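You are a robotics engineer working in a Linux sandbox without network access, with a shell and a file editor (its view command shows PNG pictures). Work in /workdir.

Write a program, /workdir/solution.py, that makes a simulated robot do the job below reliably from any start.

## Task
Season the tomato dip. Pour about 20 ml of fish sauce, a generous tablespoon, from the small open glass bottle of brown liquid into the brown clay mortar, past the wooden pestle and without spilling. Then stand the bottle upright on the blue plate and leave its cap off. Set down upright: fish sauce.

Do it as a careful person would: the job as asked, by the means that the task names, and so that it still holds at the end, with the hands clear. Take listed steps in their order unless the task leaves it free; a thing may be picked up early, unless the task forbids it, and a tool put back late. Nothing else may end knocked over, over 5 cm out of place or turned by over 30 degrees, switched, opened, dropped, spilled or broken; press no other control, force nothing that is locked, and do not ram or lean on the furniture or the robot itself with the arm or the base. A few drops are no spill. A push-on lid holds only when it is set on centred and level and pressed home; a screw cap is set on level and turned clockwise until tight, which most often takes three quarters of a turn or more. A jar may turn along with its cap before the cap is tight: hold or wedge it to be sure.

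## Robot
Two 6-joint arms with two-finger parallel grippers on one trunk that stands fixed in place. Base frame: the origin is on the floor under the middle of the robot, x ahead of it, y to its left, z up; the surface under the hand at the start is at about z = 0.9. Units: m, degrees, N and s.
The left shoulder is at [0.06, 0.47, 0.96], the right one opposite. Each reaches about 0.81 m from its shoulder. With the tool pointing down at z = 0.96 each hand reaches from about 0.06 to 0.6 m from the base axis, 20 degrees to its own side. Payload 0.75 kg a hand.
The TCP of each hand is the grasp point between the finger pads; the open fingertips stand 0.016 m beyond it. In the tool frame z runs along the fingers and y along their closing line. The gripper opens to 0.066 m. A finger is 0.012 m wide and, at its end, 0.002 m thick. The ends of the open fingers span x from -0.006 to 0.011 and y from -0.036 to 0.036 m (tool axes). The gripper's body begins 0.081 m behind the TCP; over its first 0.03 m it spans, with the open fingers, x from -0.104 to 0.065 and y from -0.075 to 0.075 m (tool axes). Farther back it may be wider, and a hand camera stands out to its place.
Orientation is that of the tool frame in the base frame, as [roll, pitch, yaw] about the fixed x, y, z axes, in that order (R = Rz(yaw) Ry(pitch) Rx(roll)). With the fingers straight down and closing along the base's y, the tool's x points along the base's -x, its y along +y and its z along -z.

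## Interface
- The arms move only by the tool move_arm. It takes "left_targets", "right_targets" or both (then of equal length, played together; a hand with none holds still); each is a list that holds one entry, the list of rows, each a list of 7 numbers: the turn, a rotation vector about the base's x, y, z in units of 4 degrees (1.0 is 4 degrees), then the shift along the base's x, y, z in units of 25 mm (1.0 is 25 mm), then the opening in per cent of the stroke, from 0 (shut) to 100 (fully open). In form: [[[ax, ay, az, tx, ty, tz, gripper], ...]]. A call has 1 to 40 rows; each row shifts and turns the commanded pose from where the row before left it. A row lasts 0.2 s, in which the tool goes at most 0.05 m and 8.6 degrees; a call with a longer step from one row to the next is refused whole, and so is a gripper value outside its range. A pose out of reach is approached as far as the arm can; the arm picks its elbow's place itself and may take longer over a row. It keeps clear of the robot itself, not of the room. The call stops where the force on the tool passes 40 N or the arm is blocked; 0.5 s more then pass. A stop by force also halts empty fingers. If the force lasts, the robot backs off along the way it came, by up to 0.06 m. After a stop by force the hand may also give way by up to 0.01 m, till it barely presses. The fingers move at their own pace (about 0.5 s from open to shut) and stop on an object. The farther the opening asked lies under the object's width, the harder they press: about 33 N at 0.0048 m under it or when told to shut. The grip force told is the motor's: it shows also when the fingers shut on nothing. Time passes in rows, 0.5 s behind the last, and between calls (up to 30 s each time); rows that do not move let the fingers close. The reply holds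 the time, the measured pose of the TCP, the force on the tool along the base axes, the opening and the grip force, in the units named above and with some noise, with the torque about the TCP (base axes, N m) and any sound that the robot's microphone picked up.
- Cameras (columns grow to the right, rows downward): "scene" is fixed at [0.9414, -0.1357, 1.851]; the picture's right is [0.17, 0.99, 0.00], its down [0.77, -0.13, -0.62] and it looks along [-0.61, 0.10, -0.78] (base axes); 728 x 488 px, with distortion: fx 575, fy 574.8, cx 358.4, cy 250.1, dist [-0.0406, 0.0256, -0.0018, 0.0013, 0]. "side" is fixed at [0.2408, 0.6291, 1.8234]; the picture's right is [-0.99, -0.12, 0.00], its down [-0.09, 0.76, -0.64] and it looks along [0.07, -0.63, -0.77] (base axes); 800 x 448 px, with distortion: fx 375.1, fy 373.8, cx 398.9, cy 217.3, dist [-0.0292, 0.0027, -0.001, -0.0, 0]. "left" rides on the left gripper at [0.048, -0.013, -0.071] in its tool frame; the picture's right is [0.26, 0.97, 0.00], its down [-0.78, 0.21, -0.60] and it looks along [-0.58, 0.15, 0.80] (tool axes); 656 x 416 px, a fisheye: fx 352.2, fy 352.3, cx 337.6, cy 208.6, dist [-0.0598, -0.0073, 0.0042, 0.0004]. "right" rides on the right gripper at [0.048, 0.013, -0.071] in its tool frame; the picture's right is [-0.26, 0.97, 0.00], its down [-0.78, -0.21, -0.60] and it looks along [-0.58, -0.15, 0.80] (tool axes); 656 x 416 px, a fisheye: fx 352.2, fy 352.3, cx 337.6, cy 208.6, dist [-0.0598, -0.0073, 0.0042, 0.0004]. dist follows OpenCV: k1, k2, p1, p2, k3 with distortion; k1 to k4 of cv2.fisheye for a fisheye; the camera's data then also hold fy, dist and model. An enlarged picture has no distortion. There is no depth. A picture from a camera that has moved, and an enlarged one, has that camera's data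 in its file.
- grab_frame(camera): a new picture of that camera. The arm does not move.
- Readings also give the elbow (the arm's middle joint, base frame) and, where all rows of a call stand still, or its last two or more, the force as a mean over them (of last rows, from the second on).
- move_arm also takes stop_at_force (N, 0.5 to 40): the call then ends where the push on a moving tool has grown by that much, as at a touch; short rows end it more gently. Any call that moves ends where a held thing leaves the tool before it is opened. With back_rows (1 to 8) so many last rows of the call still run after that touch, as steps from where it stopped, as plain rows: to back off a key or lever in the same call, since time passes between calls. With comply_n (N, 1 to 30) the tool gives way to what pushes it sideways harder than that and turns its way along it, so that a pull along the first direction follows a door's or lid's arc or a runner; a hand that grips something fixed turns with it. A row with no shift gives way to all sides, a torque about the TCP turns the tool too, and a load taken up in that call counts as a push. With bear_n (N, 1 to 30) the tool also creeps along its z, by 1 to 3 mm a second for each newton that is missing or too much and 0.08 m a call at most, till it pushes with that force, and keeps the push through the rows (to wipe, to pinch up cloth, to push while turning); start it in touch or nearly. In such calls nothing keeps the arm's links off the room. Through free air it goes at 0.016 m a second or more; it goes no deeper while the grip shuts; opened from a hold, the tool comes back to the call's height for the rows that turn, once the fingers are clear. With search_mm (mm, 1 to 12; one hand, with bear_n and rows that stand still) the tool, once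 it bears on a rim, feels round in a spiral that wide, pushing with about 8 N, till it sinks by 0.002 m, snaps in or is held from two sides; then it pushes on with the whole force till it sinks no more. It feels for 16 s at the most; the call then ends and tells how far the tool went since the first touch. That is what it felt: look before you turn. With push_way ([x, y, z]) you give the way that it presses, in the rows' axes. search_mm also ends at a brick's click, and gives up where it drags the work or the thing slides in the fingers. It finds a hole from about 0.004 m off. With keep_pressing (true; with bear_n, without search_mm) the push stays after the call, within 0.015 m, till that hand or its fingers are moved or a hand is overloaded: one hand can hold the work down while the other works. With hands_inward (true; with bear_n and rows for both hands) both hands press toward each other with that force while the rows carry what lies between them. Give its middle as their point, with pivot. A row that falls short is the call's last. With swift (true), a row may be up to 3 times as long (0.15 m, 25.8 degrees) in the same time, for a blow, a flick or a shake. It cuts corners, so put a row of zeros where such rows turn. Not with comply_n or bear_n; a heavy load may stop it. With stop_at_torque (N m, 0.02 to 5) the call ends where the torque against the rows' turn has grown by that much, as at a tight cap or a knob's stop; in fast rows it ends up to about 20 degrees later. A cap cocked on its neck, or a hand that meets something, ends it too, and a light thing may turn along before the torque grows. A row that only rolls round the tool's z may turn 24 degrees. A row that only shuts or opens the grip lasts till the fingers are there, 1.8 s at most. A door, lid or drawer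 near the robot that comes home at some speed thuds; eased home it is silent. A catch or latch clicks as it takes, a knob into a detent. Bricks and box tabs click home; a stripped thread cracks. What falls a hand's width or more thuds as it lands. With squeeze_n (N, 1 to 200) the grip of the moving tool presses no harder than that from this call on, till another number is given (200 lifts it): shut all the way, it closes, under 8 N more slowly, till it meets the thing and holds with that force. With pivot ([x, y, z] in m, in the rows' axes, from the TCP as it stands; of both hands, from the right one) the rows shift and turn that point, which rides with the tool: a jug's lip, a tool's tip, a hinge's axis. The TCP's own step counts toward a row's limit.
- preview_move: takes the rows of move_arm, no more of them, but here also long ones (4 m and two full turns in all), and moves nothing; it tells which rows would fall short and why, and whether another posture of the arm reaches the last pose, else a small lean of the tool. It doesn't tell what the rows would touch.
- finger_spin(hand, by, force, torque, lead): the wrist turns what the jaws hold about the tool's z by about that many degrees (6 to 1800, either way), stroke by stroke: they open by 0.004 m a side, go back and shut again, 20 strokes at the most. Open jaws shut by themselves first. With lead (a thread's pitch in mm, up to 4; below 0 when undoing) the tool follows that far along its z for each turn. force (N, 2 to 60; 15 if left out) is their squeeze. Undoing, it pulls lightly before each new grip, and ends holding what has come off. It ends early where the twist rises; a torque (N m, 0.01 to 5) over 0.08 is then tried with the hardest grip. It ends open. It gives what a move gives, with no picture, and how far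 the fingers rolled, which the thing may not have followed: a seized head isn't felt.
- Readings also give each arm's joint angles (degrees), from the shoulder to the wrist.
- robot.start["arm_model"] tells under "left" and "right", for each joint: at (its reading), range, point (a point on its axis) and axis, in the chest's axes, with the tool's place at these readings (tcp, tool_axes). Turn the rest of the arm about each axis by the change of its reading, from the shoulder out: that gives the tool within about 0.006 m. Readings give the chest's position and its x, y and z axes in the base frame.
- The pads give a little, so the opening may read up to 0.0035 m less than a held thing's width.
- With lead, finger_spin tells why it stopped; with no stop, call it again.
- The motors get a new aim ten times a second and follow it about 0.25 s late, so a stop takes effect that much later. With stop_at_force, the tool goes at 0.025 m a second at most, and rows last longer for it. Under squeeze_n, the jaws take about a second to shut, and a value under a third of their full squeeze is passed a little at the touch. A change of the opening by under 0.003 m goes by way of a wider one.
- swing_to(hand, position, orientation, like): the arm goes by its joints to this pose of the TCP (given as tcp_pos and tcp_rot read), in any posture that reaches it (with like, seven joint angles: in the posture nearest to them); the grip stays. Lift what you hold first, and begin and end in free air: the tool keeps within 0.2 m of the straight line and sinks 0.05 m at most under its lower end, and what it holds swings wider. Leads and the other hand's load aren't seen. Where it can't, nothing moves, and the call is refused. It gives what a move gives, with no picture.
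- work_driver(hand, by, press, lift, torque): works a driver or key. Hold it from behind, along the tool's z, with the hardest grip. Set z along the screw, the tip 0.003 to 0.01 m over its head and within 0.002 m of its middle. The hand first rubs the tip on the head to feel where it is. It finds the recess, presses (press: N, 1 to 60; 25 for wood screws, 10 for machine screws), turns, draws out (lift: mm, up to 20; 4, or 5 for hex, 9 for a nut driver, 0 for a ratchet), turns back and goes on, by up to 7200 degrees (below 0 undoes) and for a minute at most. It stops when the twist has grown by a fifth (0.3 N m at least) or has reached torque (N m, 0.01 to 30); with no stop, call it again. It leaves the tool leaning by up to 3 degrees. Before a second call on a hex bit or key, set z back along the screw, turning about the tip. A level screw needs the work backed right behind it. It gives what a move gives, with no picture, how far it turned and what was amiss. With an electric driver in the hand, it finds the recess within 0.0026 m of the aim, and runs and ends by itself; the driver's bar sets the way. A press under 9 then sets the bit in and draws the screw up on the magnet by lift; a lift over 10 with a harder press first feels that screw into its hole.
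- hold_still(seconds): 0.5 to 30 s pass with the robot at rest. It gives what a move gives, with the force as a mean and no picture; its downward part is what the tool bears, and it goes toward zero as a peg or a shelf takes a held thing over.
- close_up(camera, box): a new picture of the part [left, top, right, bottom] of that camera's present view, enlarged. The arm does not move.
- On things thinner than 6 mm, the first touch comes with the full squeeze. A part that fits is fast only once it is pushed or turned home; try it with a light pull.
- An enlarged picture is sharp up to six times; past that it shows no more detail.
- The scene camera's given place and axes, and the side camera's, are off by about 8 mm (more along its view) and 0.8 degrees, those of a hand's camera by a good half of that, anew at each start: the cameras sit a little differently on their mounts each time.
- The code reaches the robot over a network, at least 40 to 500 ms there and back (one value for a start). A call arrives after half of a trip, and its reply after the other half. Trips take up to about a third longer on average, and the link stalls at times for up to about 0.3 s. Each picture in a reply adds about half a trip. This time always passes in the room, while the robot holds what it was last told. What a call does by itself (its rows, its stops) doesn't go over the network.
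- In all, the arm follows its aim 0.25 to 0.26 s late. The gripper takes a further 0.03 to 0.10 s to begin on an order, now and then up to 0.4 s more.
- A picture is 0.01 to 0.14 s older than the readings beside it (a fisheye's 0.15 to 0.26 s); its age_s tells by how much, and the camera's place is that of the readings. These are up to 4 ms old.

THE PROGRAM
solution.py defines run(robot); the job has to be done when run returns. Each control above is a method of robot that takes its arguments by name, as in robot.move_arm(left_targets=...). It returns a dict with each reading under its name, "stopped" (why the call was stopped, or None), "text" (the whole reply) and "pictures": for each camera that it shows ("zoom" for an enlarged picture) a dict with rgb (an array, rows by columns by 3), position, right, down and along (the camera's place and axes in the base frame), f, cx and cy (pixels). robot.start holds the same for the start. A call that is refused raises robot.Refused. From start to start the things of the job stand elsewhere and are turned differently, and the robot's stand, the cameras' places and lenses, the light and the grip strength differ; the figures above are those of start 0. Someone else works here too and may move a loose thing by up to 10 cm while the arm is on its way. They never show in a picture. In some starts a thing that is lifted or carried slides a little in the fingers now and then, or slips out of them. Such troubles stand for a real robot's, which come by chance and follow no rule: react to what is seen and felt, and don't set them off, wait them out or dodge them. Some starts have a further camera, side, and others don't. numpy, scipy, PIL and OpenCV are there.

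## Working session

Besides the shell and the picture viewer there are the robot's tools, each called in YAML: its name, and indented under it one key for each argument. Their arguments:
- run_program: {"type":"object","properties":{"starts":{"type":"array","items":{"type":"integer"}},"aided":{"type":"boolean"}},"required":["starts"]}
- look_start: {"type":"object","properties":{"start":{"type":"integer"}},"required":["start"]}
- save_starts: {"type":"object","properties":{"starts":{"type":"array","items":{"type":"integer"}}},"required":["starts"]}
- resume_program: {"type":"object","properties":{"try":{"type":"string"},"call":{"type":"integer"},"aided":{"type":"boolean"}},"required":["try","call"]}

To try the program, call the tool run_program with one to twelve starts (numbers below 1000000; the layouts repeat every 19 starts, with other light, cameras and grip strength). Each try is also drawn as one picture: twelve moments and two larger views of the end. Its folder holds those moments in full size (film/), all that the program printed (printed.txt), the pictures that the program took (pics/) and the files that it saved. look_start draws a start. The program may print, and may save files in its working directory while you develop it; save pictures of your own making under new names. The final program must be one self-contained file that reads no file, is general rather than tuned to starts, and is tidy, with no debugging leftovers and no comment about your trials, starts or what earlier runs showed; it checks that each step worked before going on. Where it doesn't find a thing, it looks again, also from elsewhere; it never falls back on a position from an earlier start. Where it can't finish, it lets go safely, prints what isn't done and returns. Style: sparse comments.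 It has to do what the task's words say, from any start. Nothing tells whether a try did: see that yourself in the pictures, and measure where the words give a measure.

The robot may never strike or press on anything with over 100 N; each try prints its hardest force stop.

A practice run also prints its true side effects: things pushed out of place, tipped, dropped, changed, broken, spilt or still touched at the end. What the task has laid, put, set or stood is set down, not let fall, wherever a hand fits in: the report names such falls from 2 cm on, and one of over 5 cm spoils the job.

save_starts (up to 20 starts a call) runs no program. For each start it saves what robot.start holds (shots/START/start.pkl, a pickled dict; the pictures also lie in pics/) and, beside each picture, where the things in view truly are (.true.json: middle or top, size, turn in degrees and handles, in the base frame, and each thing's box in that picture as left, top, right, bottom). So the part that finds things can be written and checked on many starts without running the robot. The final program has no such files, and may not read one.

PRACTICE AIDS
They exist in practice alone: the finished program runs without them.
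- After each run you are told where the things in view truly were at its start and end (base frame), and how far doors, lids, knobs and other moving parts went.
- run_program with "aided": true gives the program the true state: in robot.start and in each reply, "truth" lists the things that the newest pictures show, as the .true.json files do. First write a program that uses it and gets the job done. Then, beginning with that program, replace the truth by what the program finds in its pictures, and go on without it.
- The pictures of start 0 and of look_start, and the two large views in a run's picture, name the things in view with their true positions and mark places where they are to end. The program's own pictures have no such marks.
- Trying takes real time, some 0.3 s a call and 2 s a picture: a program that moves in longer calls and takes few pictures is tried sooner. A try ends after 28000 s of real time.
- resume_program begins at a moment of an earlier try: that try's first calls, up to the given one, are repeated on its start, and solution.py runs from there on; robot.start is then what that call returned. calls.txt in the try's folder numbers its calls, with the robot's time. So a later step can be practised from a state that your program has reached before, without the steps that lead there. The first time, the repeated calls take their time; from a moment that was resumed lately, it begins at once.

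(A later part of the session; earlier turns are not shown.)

View /workdir/pics/m0.png

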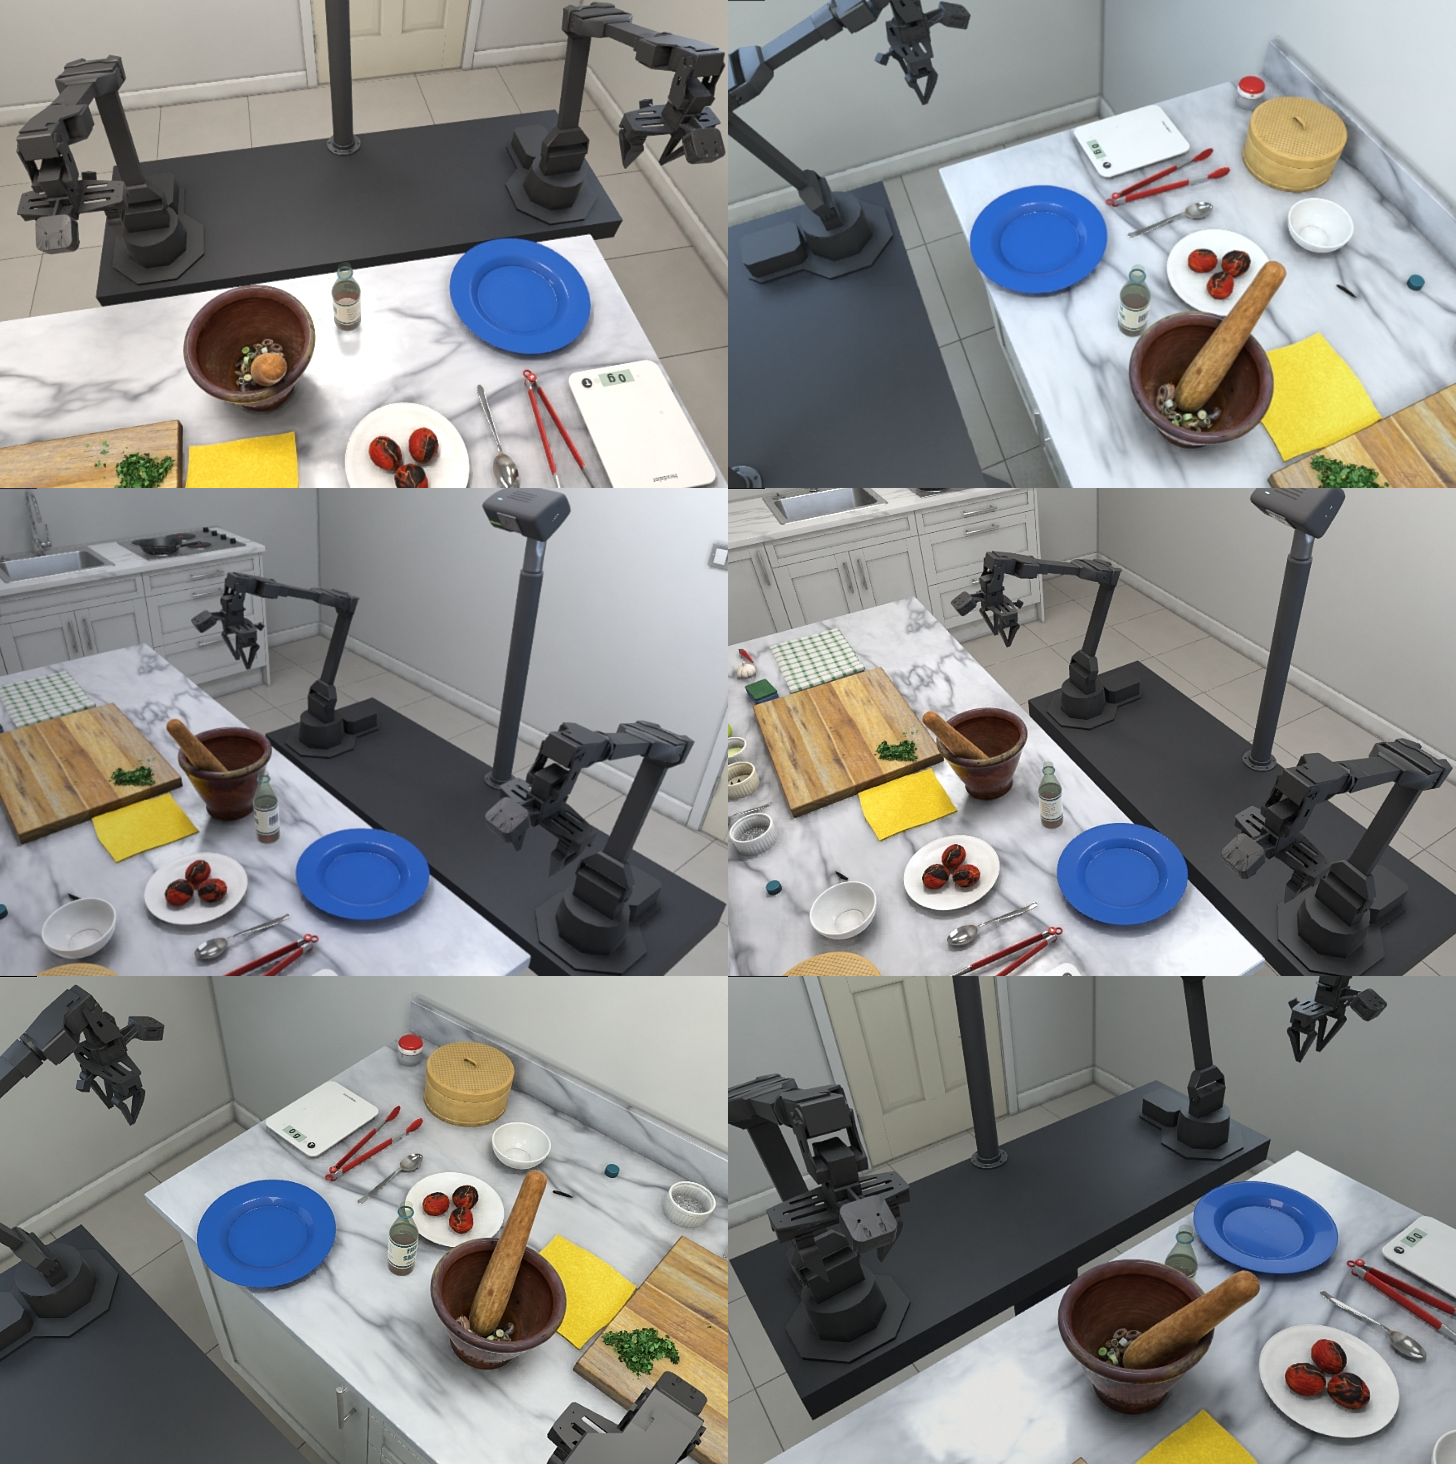

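View /workdir/pics/m1.png

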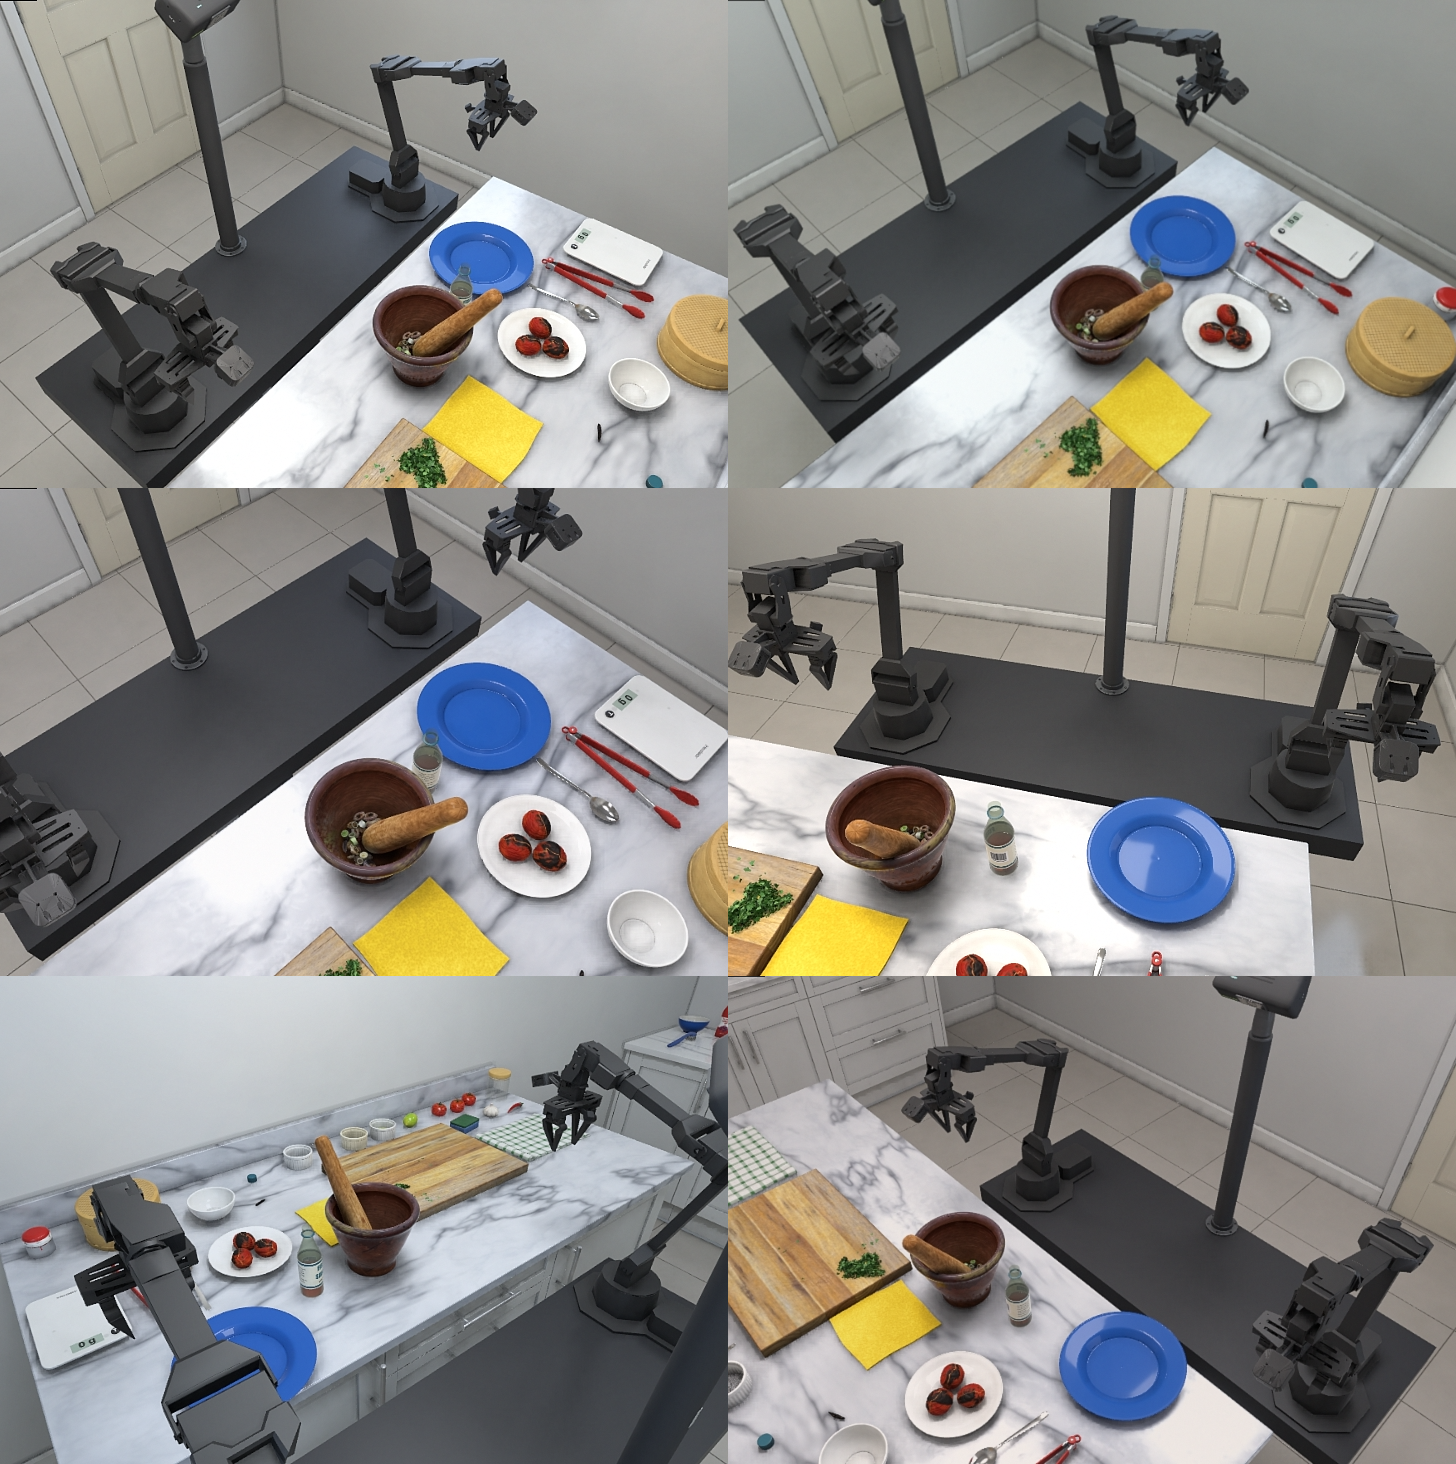

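View /workdir/pics/m2.png

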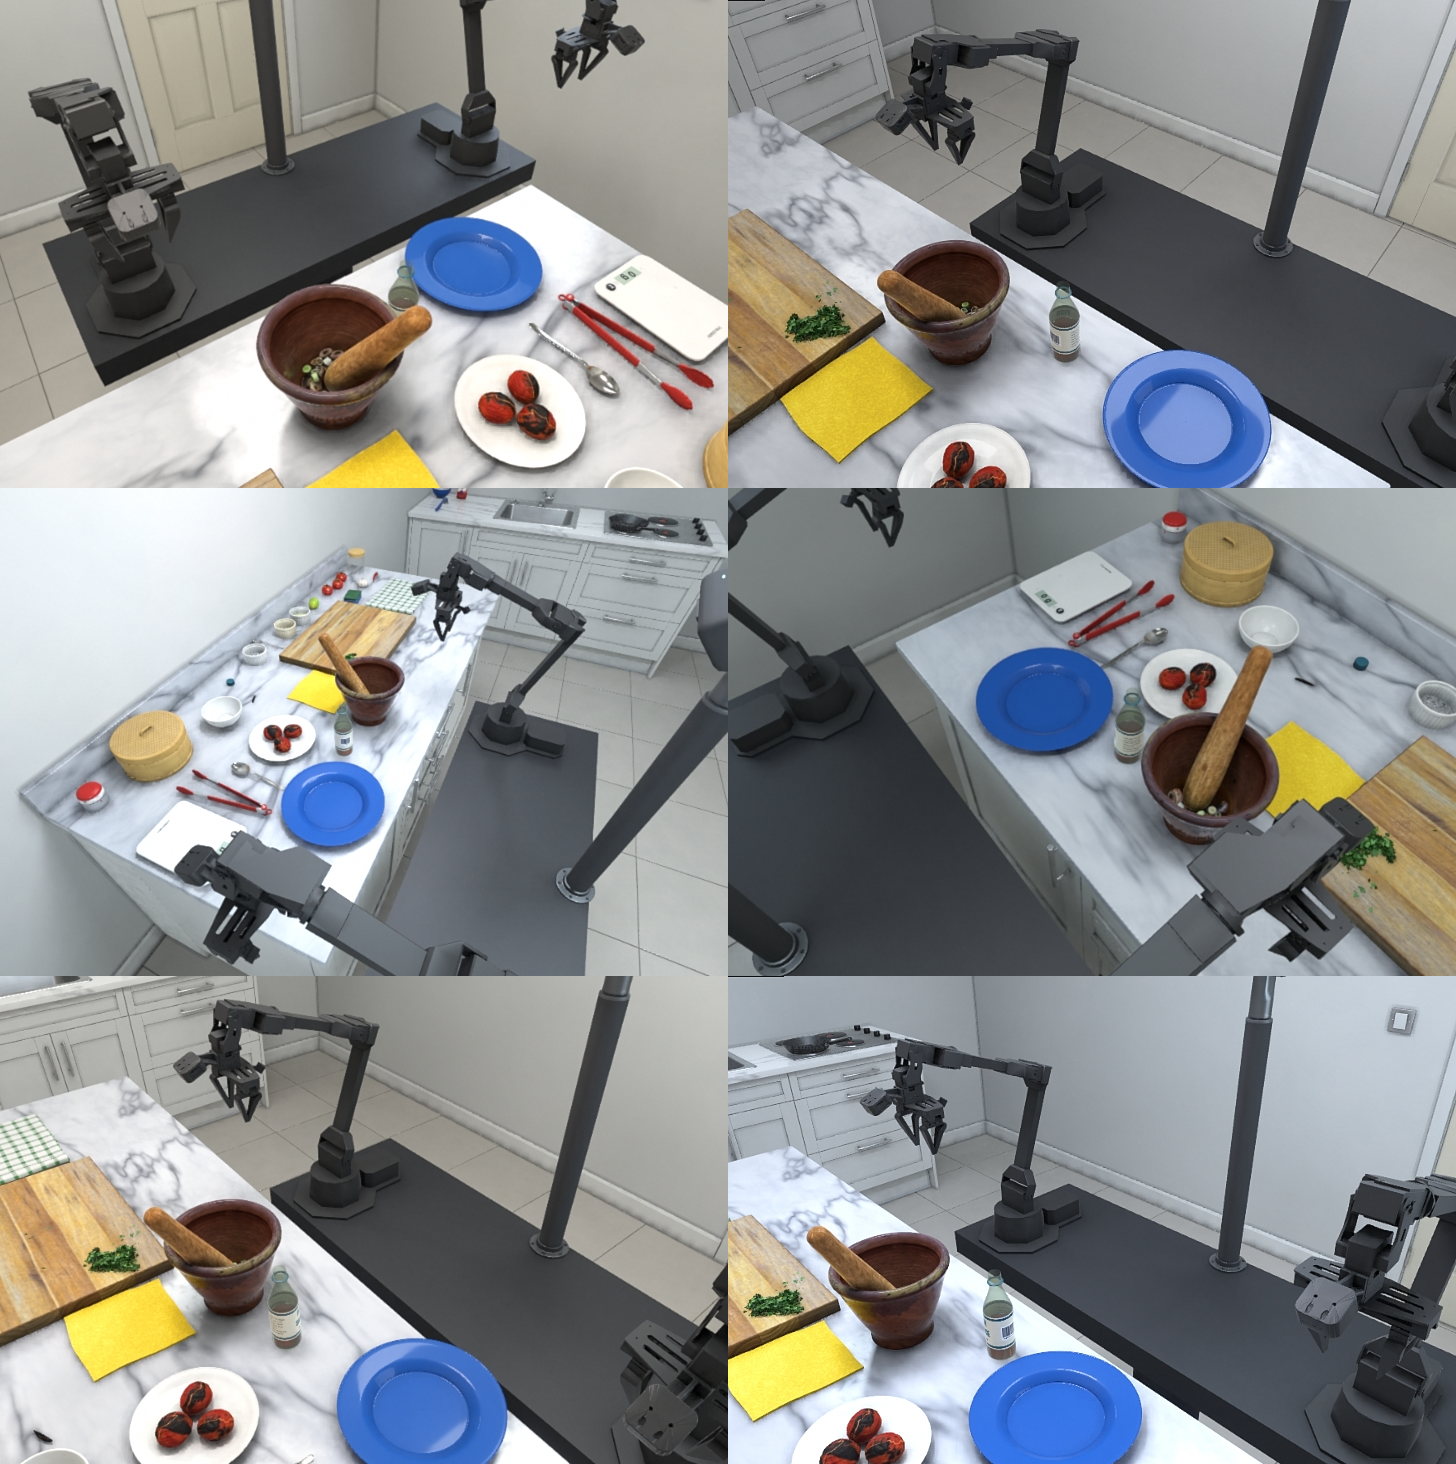

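```bash
cd /workdir; cat > solution.py <<'EOF'
import numpy as np, pickle
def run(robot):
    s=robot.start
    print(type(s['truth']), [t for t in (s['truth'] if isinstance(s['truth'],list) else s['truth'].get('things',[])) if 'onion' not in t['name'] and 'roasted' not in t['name']])
    T=s['truth'] if isinstance(s['truth'],list) else s['truth']['things']
    b=[t for t in T if 'bottle' in t['name']][0]
    c=np.array(b['centre'])
    for cam in ('scene','side'):
        if cam not in s['pictures']: continue
        p=s['pictures'][cam]
        d=c-p['position']
        z=d@p['along']
        u=p['cx']+p['f']*(d@p['right'])/z; v=p['cy']+p['f']*(d@p['down'])/z
        h=p['f']*0.11/z
        r=robot.close_up(camera=cam,box=[int(u-h),int(v-h),int(u+h),int(v+h)])
        print(r['text'])
        print({k:(v if k!='rgb' else v.shape) for k,v in r['pictures']['zoom'].items()})
EOF
```

```text
(no output)
```

run_program:
  starts: [17,10,4]
  aided: true

```text
start 17: the program ran to its end; ended at 0 s after 2 calls; force stops 0; side effects: none; picture: runs/002_start17/film.png
truly, at the start (base frame, m): fish sauce bottle middle [0.422, -0.069, 0.986], turned 64.0 degrees; clay mortar middle [0.52, -0.25, 0.981], turned -90.0 degrees; dinner plate middle [0.46, 0.12, 0.912], turned -90.0 degrees; wooden pestle middle [0.579, -0.223, 1.058], turned -168.0 degrees; roasted shallot piece middle [0.498, -0.218, 0.944], turned 56.0 degrees; kitchen scale tare button middle [0.634, 0.31, 0.919], slid to -0.0 (shut 0.0, open 0.002)
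truly, at the end (base frame, m): fish sauce bottle middle [0.422, -0.069, 0.986], turned 64.0 degrees; clay mortar middle [0.52, -0.25, 0.981], turned -90.0 degrees; dinner plate middle [0.46, 0.12, 0.912], turned -90.0 degrees; roasted shallot piece middle [0.485, -0.217, 0.951], turned 48.0 degrees; wooden pestle middle [0.579, -0.223, 1.058], turned -168.0 degrees; roasted shallot piece middle [0.498, -0.218, 0.944], turned 56.0 degrees; kitchen scale tare button middle [0.634, 0.31, 0.919], slid to -0.0 (shut 0.0, open 0.002)
truly, parts that move: kitchen scale tare button slides from 0 (shut) to 2 (open) mm: -0 at the start, -0 to -0 on the way, -0 at the end
<class 'list'> [{'name': 'fish sauce bottle', 'centre': [0.422, -0.069, 0.986], 'size': [0.052, 0.052, 0.173], 'yaw': 64.0, 'tilt': 0, 'foot_top_z': [0.9, 1.073]}, {'name': 'clay mortar', 'centre': [0.52, -0.25, 0.981], 'size': [0.212, 0.212, 0.162], 'yaw': -90.0, 'tilt': 0, 'foot_top_z': [0.9, 1.062]}, {'name': 'dinner plate', 'centre': [0.46, 0.12, 0.912], 'size': [0.27, 0.266, 0.025], 'yaw': -90.0, 'tilt': 0, 'foot_top_z': [0.9, 0.925]}, {'name': 'wooden pestle', 'centre': [0.579, -0.223, 1.058], 'size': [0.054, 0.054, 0.299], 'yaw': -168.0, 'tilt': 28, 'foot_top_z': [0.913, 1.203]}, {'name': 'kitchen scale tare button', 'centre': [0.634, 0.31, 0.919], 'handles': [[0.634, 0.31, 0.921]], 'moves': 'slides', 'axis': [0.0, 0.0, -1.0], 'now': -0.0, 'shut_open': [0.0, 0.002]}]
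3.76 times; it has an f, cx and cy of its own
{'position': array([0.8908, 0.6252, 1.6301]), 'right': array([-0.7207,  0.6932,  0.    ]), 'down': array([ 0.3511,  0.3651, -0.8622]), 'along': array([-0.5977, -0.6214, -0.5066]), 'f': 2262.4, 'cx': 679.3, 'cy': -56.1, 'age_s': 0.112, 'rgb': (485, 728, 3)}
3.81 times; it has an f, cx and cy of its own
{'position': array([ 0.1944, -0.732 ,  1.6812]), 'right': array([ 0.9324, -0.3614,  0.    ]), 'down': array([-0.2458, -0.6341, -0.7331]), 'along': array([ 0.265 ,  0.6836, -0.6801]), 'f': 1994.5, 'cx': 456.8, 'cy': 157.7, 'age_s': 0.109, 'rgb': (448, 800, 3)}

start 10: the program ran to its end; ended at 1 s after 2 calls; force stops 0; side effects: none; picture: runs/002_start10/film.png
truly, at the start (base frame, m): fish sauce bottle middle [0.468, 0.118, 0.986], turned -58.0 degrees; clay mortar middle [0.47, -0.05, 0.981], turned -90.0 degrees; dinner plate middle [0.363, 0.332, 0.912], turned -9.0 degrees; kitchen scale tare button middle [0.584, 0.51, 0.919], slid to -0.0 (shut 0.0, open 0.002)
truly, at the end (base frame, m): fish sauce bottle middle [0.468, 0.118, 0.986], turned -58.0 degrees; clay mortar middle [0.47, -0.05, 0.981], turned -90.0 degrees; dinner plate middle [0.363, 0.332, 0.912], turned -9.0 degrees; kitchen scale tare button middle [0.584, 0.51, 0.919], slid to -0.0 (shut 0.0, open 0.002)
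truly, parts that move: kitchen scale tare button slides from 0 (shut) to 2 (open) mm: -0 at the start, -0 to -0 on the way, -0 at the end
<class 'list'> [{'name': 'fish sauce bottle', 'centre': [0.468, 0.118, 0.986], 'size': [0.052, 0.052, 0.173], 'yaw': -58.0, 'tilt': 0, 'foot_top_z': [0.9, 1.073]}, {'name': 'clay mortar', 'centre': [0.47, -0.05, 0.981], 'size': [0.212, 0.212, 0.162], 'yaw': -90.0, 'tilt': 0, 'foot_top_z': [0.9, 1.062]}, {'name': 'dinner plate', 'centre': [0.363, 0.332, 0.912], 'size': [0.27, 0.266, 0.025], 'yaw': -9.0, 'tilt': 0, 'foot_top_z': [0.9, 0.925]}, {'name': 'kitchen scale tare button', 'centre': [0.584, 0.51, 0.919], 'handles': [[0.584, 0.51, 0.921]], 'moves': 'slides', 'axis': [0.0, 0.0, -1.0], 'now': -0.0, 'shut_open': [0.0, 0.002]}]
4.61 times; it has an f, cx and cy of its own
{'position': array([-0.2958,  0.555 ,  1.6747]), 'right': array([-0.5958, -0.8031,  0.    ]), 'down': array([-0.458 ,  0.3398, -0.8214]), 'along': array([ 0.6597, -0.4894, -0.5703]), 'f': 2422.8, 'cx': 594.8, 'cy': 97.0, 'age_s': 0.101, 'rgb': (485, 728, 3)}
5.00 times; it has an f, cx and cy of its own
{'position': array([0.2805, 0.8372, 1.6975]), 'right': array([-0.9996, -0.027 ,  0.    ]), 'down': array([-0.018 ,  0.6655, -0.7462]), 'along': array([ 0.0202, -0.7459, -0.6657]), 'f': 2032.6, 'cx': 740.1, 'cy': 126.9, 'age_s': 0.079, 'rgb': (448, 800, 3)}

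start 4: the program ran to its end; ended at 1 s after 2 calls; force stops 0; side effects: none; picture: runs/002_start4/film.png
truly, at the start (base frame, m): fish sauce bottle middle [0.539, 0.009, 0.986], turned -6.0 degrees; clay mortar middle [0.52, -0.2, 0.981], turned -90.0 degrees; dinner plate middle [0.407, 0.242, 0.912], turned -172.0 degrees; spring onion slice middle [0.501, -0.22, 0.951], turned 153.0 degrees; spring onion slice middle [0.531, -0.233, 0.937], turned -93.0 degrees; roasted shallot piece middle [0.526, -0.233, 0.931], turned -16.0 degrees; spring onion slice middle [0.528, -0.222, 0.938], turned -105.0 degrees; roasted shallot piece middle [0.485, -0.167, 0.951], turned 48.0 degrees; roasted shallot piece middle [0.546, -0.226, 0.935], turned -5.0 degrees; wooden pestle middle [0.579, -0.173, 1.058], turned -168.0 degrees; roasted shallot piece middle [0.498, -0.168, 0.944], turned 56.0 degrees; kitchen scale tare button middle [0.634, 0.36, 0.919], slid to -0.0 (shut 0.0, open 0.002)
truly, at the end (base frame, m): fish sauce bottle middle [0.539, 0.009, 0.986], turned -6.0 degrees; clay mortar middle [0.52, -0.2, 0.981], turned -90.0 degrees; dinner plate middle [0.407, 0.242, 0.912], turned -172.0 degrees; spring onion slice middle [0.501, -0.22, 0.951], turned 153.0 degrees; spring onion slice middle [0.531, -0.233, 0.937], turned -93.0 degrees; roasted shallot piece middle [0.526, -0.233, 0.931], turned -16.0 degrees; spring onion slice middle [0.528, -0.222, 0.938], turned -105.0 degrees; roasted shallot piece middle [0.485, -0.167, 0.951], turned 48.0 degrees; roasted shallot piece middle [0.546, -0.226, 0.935], turned -5.0 degrees; wooden pestle middle [0.579, -0.173, 1.058], turned -168.0 degrees; roasted shallot piece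 middle [0.498, -0.168, 0.944], turned 56.0 degrees; kitchen scale tare button middle [0.634, 0.36, 0.919], slid to -0.0 (shut 0.0, open 0.002)
truly, parts that move: kitchen scale tare button slides from 0 (shut) to 2 (open) mm: -0 at the start, -0 to -0 on the way, -0 at the end
<class 'list'> [{'name': 'fish sauce bottle', 'centre': [0.539, 0.009, 0.986], 'size': [0.052, 0.052, 0.173], 'yaw': -6.0, 'tilt': 0, 'foot_top_z': [0.9, 1.073]}, {'name': 'clay mortar', 'centre': [0.52, -0.2, 0.981], 'size': [0.212, 0.212, 0.162], 'yaw': -90.0, 'tilt': 0, 'foot_top_z': [0.9, 1.062]}, {'name': 'dinner plate', 'centre': [0.407, 0.242, 0.912], 'size': [0.27, 0.266, 0.025], 'yaw': -172.0, 'tilt': 0, 'foot_top_z': [0.9, 0.925]}, {'name': 'wooden pestle', 'centre': [0.579, -0.173, 1.058], 'size': [0.054, 0.054, 0.299], 'yaw': -168.0, 'tilt': 28, 'foot_top_z': [0.913, 1.203]}, {'name': 'kitchen scale tare button', 'centre': [0.634, 0.36, 0.919], 'handles': [[0.634, 0.36, 0.921]], 'moves': 'slides', 'axis': [0.0, 0.0, -1.0], 'now': -0.0, 'shut_open': [0.0, 0.002]}]
3.94 times; it has an f, cx and cy of its own
{'position': array([-0.0167, -0.4224,  1.8683]), 'right': array([ 0.7083, -0.7059,  0.    ]), 'down': array([-0.5448, -0.5466, -0.636 ]), 'along': array([ 0.4489,  0.4505, -0.7717]), 'f': 2488.3, 'cx': 168.2, 'cy': 193.2, 'age_s': 0.091, 'rgb': (485, 728, 3)}
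4.23 times; it has an f, cx and cy of its own
{'position': array([0.3809, 0.6027, 1.8548]), 'right': array([-0.9972,  0.0749,  0.    ]), 'down': array([ 0.0566,  0.7536, -0.6549]), 'along': array([-0.049 , -0.653 , -0.7558]), 'f': 2100.1, 'cx': 813.0, 'cy': -41.1, 'age_s': 0.069, 'rgb': (448, 800, 3)}
```

```bash
cd /workdir; ls -R runs/002_start17; cat runs/002_start17/calls.txt; python3 -c "
from PIL import Image
import glob
fs=[]
for s in (17,10,4): fs+=sorted(glob.glob(f'runs/002_start{s}/pics/*zoom*.png'))
im=Image.new('RGB',(300*len(fs),485))
for i,f in enumerate(fs):
    a=Image.open(f); w,h=a.size
    im.paste(a.crop((w//2-150,0,w//2+150,h)),(300*i,0))
im.save('pics/a.png')
"
```

```text
runs/002_start17:
calls.txt
film
film.png
pics
printed.txt
solution.py

runs/002_start17/film:
00_0s.png
01_0s.png
02_0s.png
03_0s.png
04_0s.png
05_0s.png
06_0s.png
07_0s.png
08_0s.png
09_0s.png
10_0s.png
11_0s.png

runs/002_start17/pics:
000_left.json
000_left.png
000_right.json
000_right.png
000_scene.json
000_scene.png
000_side.json
000_side.png
001_zoom.json
001_zoom.png
002_zoom.json
002_zoom.png
1 0.1 s close_up
2 0.1 s close_up
```

View /workdir/pics/a.png

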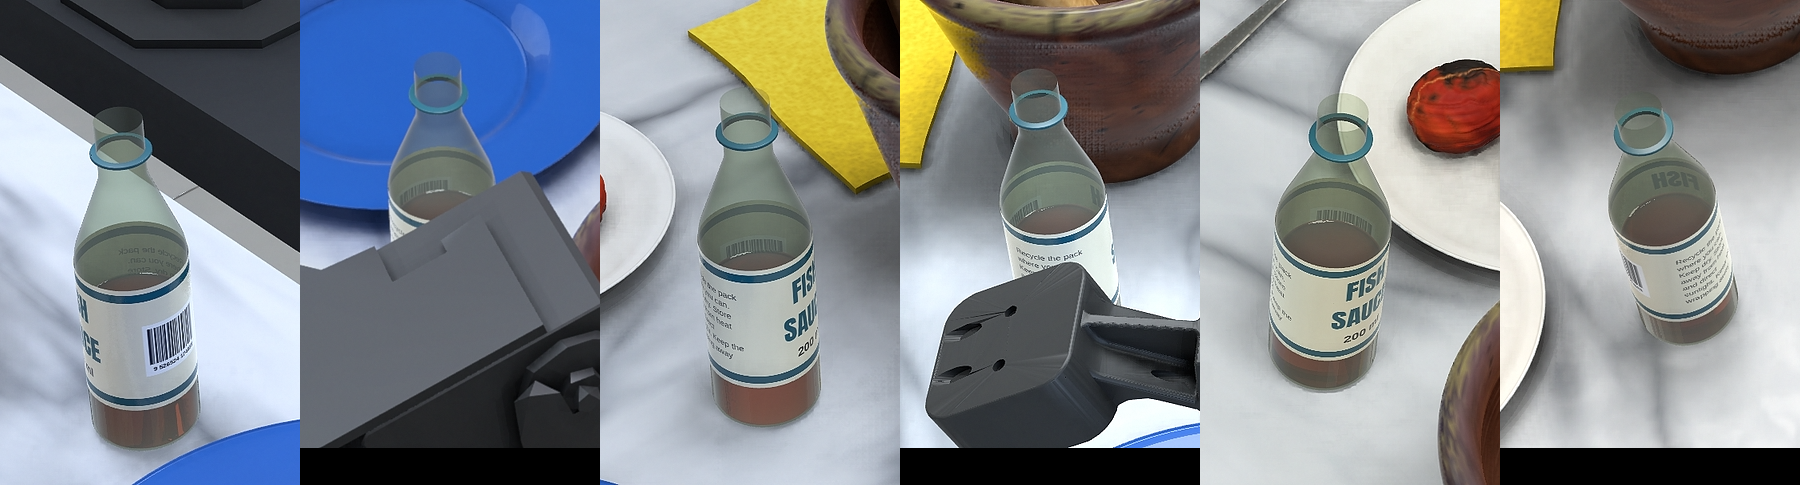

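```bash
mkdir -p /workdir/dev; cd /workdir/dev; cat > base.py <<'EOF'
import numpy as np, cv2, pickle, time
from scipy.spatial.transform import Rotation as Rot
UP=np.array([0,0,1.0])
def unit(v): 
    v=np.asarray(v,float); return v/np.linalg.norm(v)
def turn(axis,deg): return Rot.from_rotvec(np.radians(deg)*unit(axis)).as_matrix()
def heading(az): return np.array([np.cos(np.radians(az)),np.sin(np.radians(az)),0.0])
def side_grip(az,pitch):
    h=heading(az); p=np.radians(pitch)
    z=h*np.cos(p)-UP*np.sin(p); y=np.cross(UP,h)
    return np.column_stack([np.cross(y,z),y,z])
def pose(r,hand):
    return np.array(r[hand+'_tcp_pos'],float),Rot.from_euler('xyz',r[hand+'_tcp_rot'],degrees=True).as_matrix()
def truth(r,name):
    for t in r.get('truth',[]) or []:
        if name in t['name']: return t
def project(p,X):
    d=np.atleast_2d(X)-p['position']
    x,y,z=d@p['right'],d@p['down'],d@p['along']
    k=p.get('dist')
    if p.get('model')=='fisheye':
        r=np.hypot(x,y)+1e-12; t=np.arctan2(r,z)
        s=t*(1+k[0]*t**2+k[1]*t**4+k[2]*t**6+k[3]*t**8)/r
        a,b=x*s,y*s
    else:
        a,b=x/z,y/z
        if k is not None:
            r2=a*a+b*b; g=1+k[0]*r2+k[1]*r2**2+k[4]*r2**3
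            a,b=a*g+2*k[2]*a*b+k[3]*(r2+2*a*a),b*g+k[2]*(r2+2*b*b)+2*k[3]*a*b
    return np.column_stack([p['cx']+p['f']*a,p['cy']+p.get('fy',p['f'])*b])
class Dev:
    def __init__(s,robot):
        s.robot=robot; s.r=robot.start; s.grip={'left':100,'right':100}; s.log=[]
    def note(s,tag,r):
        if 'left_tcp_pos' in r: s.r=r
        s.log.append((tag,r)); return r
    def show(s,tag,hand):
        r=s.r
        print(tag,'t',r['time_s'],r[hand+'_tcp_pos'],r[hand+'_tcp_rot'],'q',r[hand+'_joint angles'],'F',r[hand+'_wrist_force'],'w',r[hand+'_width'],r[hand+'_grasp_force'],r['stopped'],list(r.get('pictures',{})))
    def rows(s,hand,rows,tag='',**kw):
        r=s.note(tag,s.robot.move_arm(**{hand+'_targets':[[list(map(float,x)) for x in rows]]},**kw)); s.show(tag,hand); return r
    def go(s,hand,p=None,R=None,v=0.02,w=5,tag='',**kw):
        p0,R0=pose(s.r,hand)
        dp=np.zeros(3) if p is None else p-p0
        dr=np.zeros(3) if R is None else np.degrees(Rot.from_matrix(R@R0.T).as_rotvec())
        n=int(min(40,max(1,np.ceil(np.linalg.norm(dp)/v),np.ceil(np.linalg.norm(dr)/w))))
        return s.rows(hand,[[*(dr/n/4),*(dp/n/0.025),s.grip[hand]]]*n,tag,**kw)
    def zoom(s,cam,c,half,tag=''):
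        if cam in('left','right'):
            p=dict(s.robot.start['pictures'][cam]); p0,R0=pose(s.robot.start,cam); p1,R1=pose(s.r,cam)
            M=R1@R0.T
            p['position']=p1+M@(p['position']-p0)
            for k in('right','down','along'): p[k]=M@p[k]
        else: p=s.robot.start['pictures'][cam]
        u,v=project(p,c)[0]; h=p['f']*half/np.linalg.norm(c-p['position'])
        H,W=p['rgb'].shape[:2]
        box=[int(max(0,u-h)),int(max(0,v-h)),int(min(W,u+h)),int(min(H,v+h))]
        return s.note(tag,s.robot.close_up(camera=cam,box=box))
    def frame(s,cam,tag=''): return s.note(tag,s.robot.grab_frame(camera=cam))
    def save(s):
        out=[]
        for tag,r in s.log:
            r=dict(r); r['pictures']={k:{a:b for a,b in p.items() if a!='rgb'} for k,p in (r.get('pictures') or {}).items()}
            out.append((tag,r))
        pickle.dump(out,open('log.pkl','wb'))
EOF
cat > e1.py <<'EOF'
def run(robot):
    import os; print(os.getcwd())
    d=Dev(robot); b=np.array(truth(robot.start,'bottle')['centre']); b[2]=0.9
    hand='right'; az=5; R=side_grip(az,15); g=b+UP*0.088
    t=time.time()
    r=d.go(hand,g-heading(az)*0.16+UP*0.15,R,tag='over'); print(time.time()-t); print(r['text'])
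    d.go(hand,g-heading(az)*0.12,R,tag='pre')
    d.go(hand,g-heading(az)*0.12,R,tag='pre2')
    r=d.frame(hand); print(r['text'],r.keys())
    d.go(hand,g-heading(az)*0.05,R,tag='near')
    d.frame(hand)
    d.zoom('scene',g,0.15)
    r=d.zoom(hand,g,0.04); print(r['text'],{k:v for k,v in r['pictures']['zoom'].items() if k!='rgb'})
    print(robot.preview_move(right_targets=[[[0,0,0,0,20,0,100]]])['text'])
    print(robot.hold_still(seconds=1)['text'])
    d.save()
EOF
cat base.py e1.py > ../solution.py
```

```text
(no output)
```

run_program:
  starts: [17]
  aided: true

```text
start 17: the program ran to its end; ended at 11 s after 10 calls; force stops 0; side effects: none; picture: runs/003_start17/film.png
truly, at the start (base frame, m): fish sauce bottle middle [0.422, -0.069, 0.986], turned 64.0 degrees; clay mortar middle [0.52, -0.25, 0.981], turned -90.0 degrees; dinner plate middle [0.46, 0.12, 0.912], turned -90.0 degrees; wooden pestle middle [0.579, -0.223, 1.058], turned -168.0 degrees; roasted shallot piece middle [0.498, -0.218, 0.944], turned 56.0 degrees; kitchen scale tare button middle [0.634, 0.31, 0.919], slid to -0.0 (shut 0.0, open 0.002)
truly, at the end (base frame, m): fish sauce bottle middle [0.422, -0.069, 0.986], turned 64.0 degrees; clay mortar middle [0.52, -0.25, 0.981], turned -90.0 degrees; dinner plate middle [0.46, 0.12, 0.912], turned -90.0 degrees; roasted shallot piece middle [0.498, -0.218, 0.944], turned 56.0 degrees; wooden pestle middle [0.579, -0.223, 1.058], turned -168.0 degrees; roasted tomato middle [0.692, -0.062, 0.925], turned 35.0 degrees; roasted tomato middle [0.69, 0.002, 0.925], turned -20.0 degrees; side plate middle [0.71, -0.03, 0.91], turned -90.0 degrees; roasted tomato middle [0.745, -0.03, 0.926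], turned -160.0 degrees; spoon middle [0.69, 0.125, 0.909], turned -2.0 degrees; yellow cloth middle [0.717, -0.298, 0.903], its own corners [[0.624, -0.205, 0.903], [0.618, -0.382, 0.903], [0.805, -0.388, 0.906], [0.81, -0.212, 0.903]], 100% lying open; kitchen scale tare button middle [0.634, 0.31, 0.919], slid to -0.0 (shut 0.0, open 0.002)
truly, parts that move: kitchen scale tare button slides from 0 (shut) to 2 (open) mm: -0 at the start, -0 to -0 on the way, -0 at the end
[]
4.245505332946777
time_s: 4.6
left_tcp_pos: [0.3007, 0.4699, 1.1583]
left_tcp_rot: [179.9, -0.4, -179.9]
left_wrist_force: [1.3, -1.1, 1.0]
left_moment: [-0.01, 0.07, 0.05]
left_width: 0.0662
left_grasp_force: 0.1
left_joint angles: [0.1, -19.2, 0.0, 90.8, -0.1, 108.9, 0.1]
left_elbow: [0.0178, 0.4712, 1.2632]
right_tcp_pos: [0.2617, -0.0859, 1.1342]
right_tcp_rot: [-177.1, 74.8, -172.1]
right_wrist_force: [1.1, -13.8, -4.5]
right_moment: [0.08, 0.23, 0.37]
right_width: 0.0661
right_grasp_force: 0.1
right_joint angles: [88.5, 3.1, 0.0, 100.3, -76.5, 80.4, 100.6]
right_elbow: [0.0614, -0.3941, 1.2538]
right joints allow a turn about the tool's z of: [70.0, -270.0]
chest position: [0.0001, 0.0, 0.96]
chest axes: [[1.0, 0.0, 0.0], [0.0, 1.0, 0.0], [0.0, 0.0, 1.0]]
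pre t 6.8 [0.3013, -0.0774, 0.9933] [177.3, 75.2, -178.2] q [82.6, 16.9, 0.0, 111.3, -85.4, 71.6, 126.5] F [-1.7, 1.6, 5.4] w 0.0661 0.0 None []
pre2 t 7.6 [0.3033, -0.0792, 0.9875] [-179.9, 75.3, -174.6] q [82.2, 17.1, 0.0, 112.4, -86.5, 70.7, 127.1] F [-1.5, 3.2, 3.9] w 0.0661 0.2 None []
taken dict_keys(['stopped', 'text', 'taken', 'truth', 'pictures'])
near t 9.1 [0.371, -0.0777, 0.9841] [-178.7, 74.5, -173.8] q [72.4, 19.8, 0.0, 108.2, -91.0, 63.0, 124.8] F [-5.8, -12.4, 2.3] w 0.0661 0.1 None []
2.80 times; it has an f, cx and cy of its own {'position': array([ 0.2894, -0.0729,  0.9567]), 'right': array([-0.0156,  0.9705,  0.2407]), 'down': array([-0.3519, -0.2307,  0.9072]), 'along': array([ 0.9359, -0.0706,  0.3451]), 'f': 986.7, 'cx': 244.1, 'cy': 500.9, 'age_s': 0.19}
right hand would fall short: row 1 (row 1: joint 2 at its end (1 is at the shoulder); short by 0.293 m and 0.0 degrees; no clear posture reaches the last pose from here)
time_s: 11.0
left_tcp_pos: [0.3007, 0.4699, 1.1583]
left_tcp_rot: [179.9, -0.3, -179.9]
left_wrist_force: [1.3, 1.6, 0.7]
left_mean force: [0.34, 1.24, 0.98]
left_moment: [-0.01, 0.09, -0.03]
left_width: 0.0662
left_grasp_force: 0.0
left_joint angles: [0.1, -19.2, 0.0, 90.8, -0.1, 108.9, 0.1]
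left_elbow: [0.0178, 0.4712, 1.2632]
right_tcp_pos: [0.3711, -0.077, 0.984]
right_tcp_rot: [-178.9, 74.6, -173.9]
right_wrist_force: [-5.1, -11.7, 2.9]
right_mean force: [-4.76, -11.9, 2.16]
right_moment: [-0.01, 0.08, -0.12]
right_width: 0.0661
right_grasp_force: 0.1
right_joint angles: [72.4, 20.0, 0.0, 108.0, -91.1, 62.9, 124.8]
right_elbow: [0.1065, -0.317, 1.2258]
chest position: [0.0001, 0.0, 0.96]
chest axes: [[1.0, 0.0, 0.0], [0.0, 1.0, 0.0], [0.0, 0.0, 1.0]]
```

```bash
cd /workdir; ls runs/003_start17 runs/003_start17/pics; cat runs/003_start17/printed.txt | head -5; cat > dev/mont.py <<'EOF'
import sys,glob
from PIL import Image,ImageDraw
def mont(fs,cols,out,scale=1.0,crop=None):
    ims=[Image.open(f).convert('RGB') for f in fs]
    if crop: ims=[i.crop(crop) for i in ims]
    ims=[i.resize((int(i.width*scale),int(i.height*scale)),Image.LANCZOS) for i in ims]
    w=max(i.width for i in ims);h=max(i.height for i in ims)
    m=Image.new('RGB',(w*cols,h*((len(ims)+cols-1)//cols)))
    for k,(i,f) in enumerate(zip(ims,fs)):
        ImageDraw.Draw(i).text((3,3),f.split('/')[-1][:-4],fill=(255,0,255))
        m.paste(i,(w*(k%cols),h*(k//cols)))
    m.save(out)
if __name__=='__main__':
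    mont(sys.argv[3:],int(sys.argv[1]),'/workdir/pics/a.png',float(sys.argv[2]))
EOF
python3 dev/mont.py 2 1 $(ls runs/003_start17/pics/*.png | grep -v /000_)
```

```text
runs/003_start17:
calls.txt
film
film.png
log.pkl
pics
printed.txt
solution.py

runs/003_start17/pics:
000_left.json
000_left.png
000_right.json
000_right.png
000_scene.json
000_scene.png
000_side.json
000_side.png
005_right.json
005_right.png
007_right.json
007_right.png
008_zoom.json
008_zoom.png
009_zoom.json
009_zoom.png
/workdir/runs/003_start17
over t 4.6 [0.2617, -0.0859, 1.1342] [-177.1, 74.8, -172.1] q [88.5, 3.1, 0.0, 100.3, -76.5, 80.4, 100.6] F [1.1, -13.8, -4.5] w 0.0661 0.1 None []
4.245505332946777
time_s: 4.6
left_tcp_pos: [0.3007, 0.4699, 1.1583]
```

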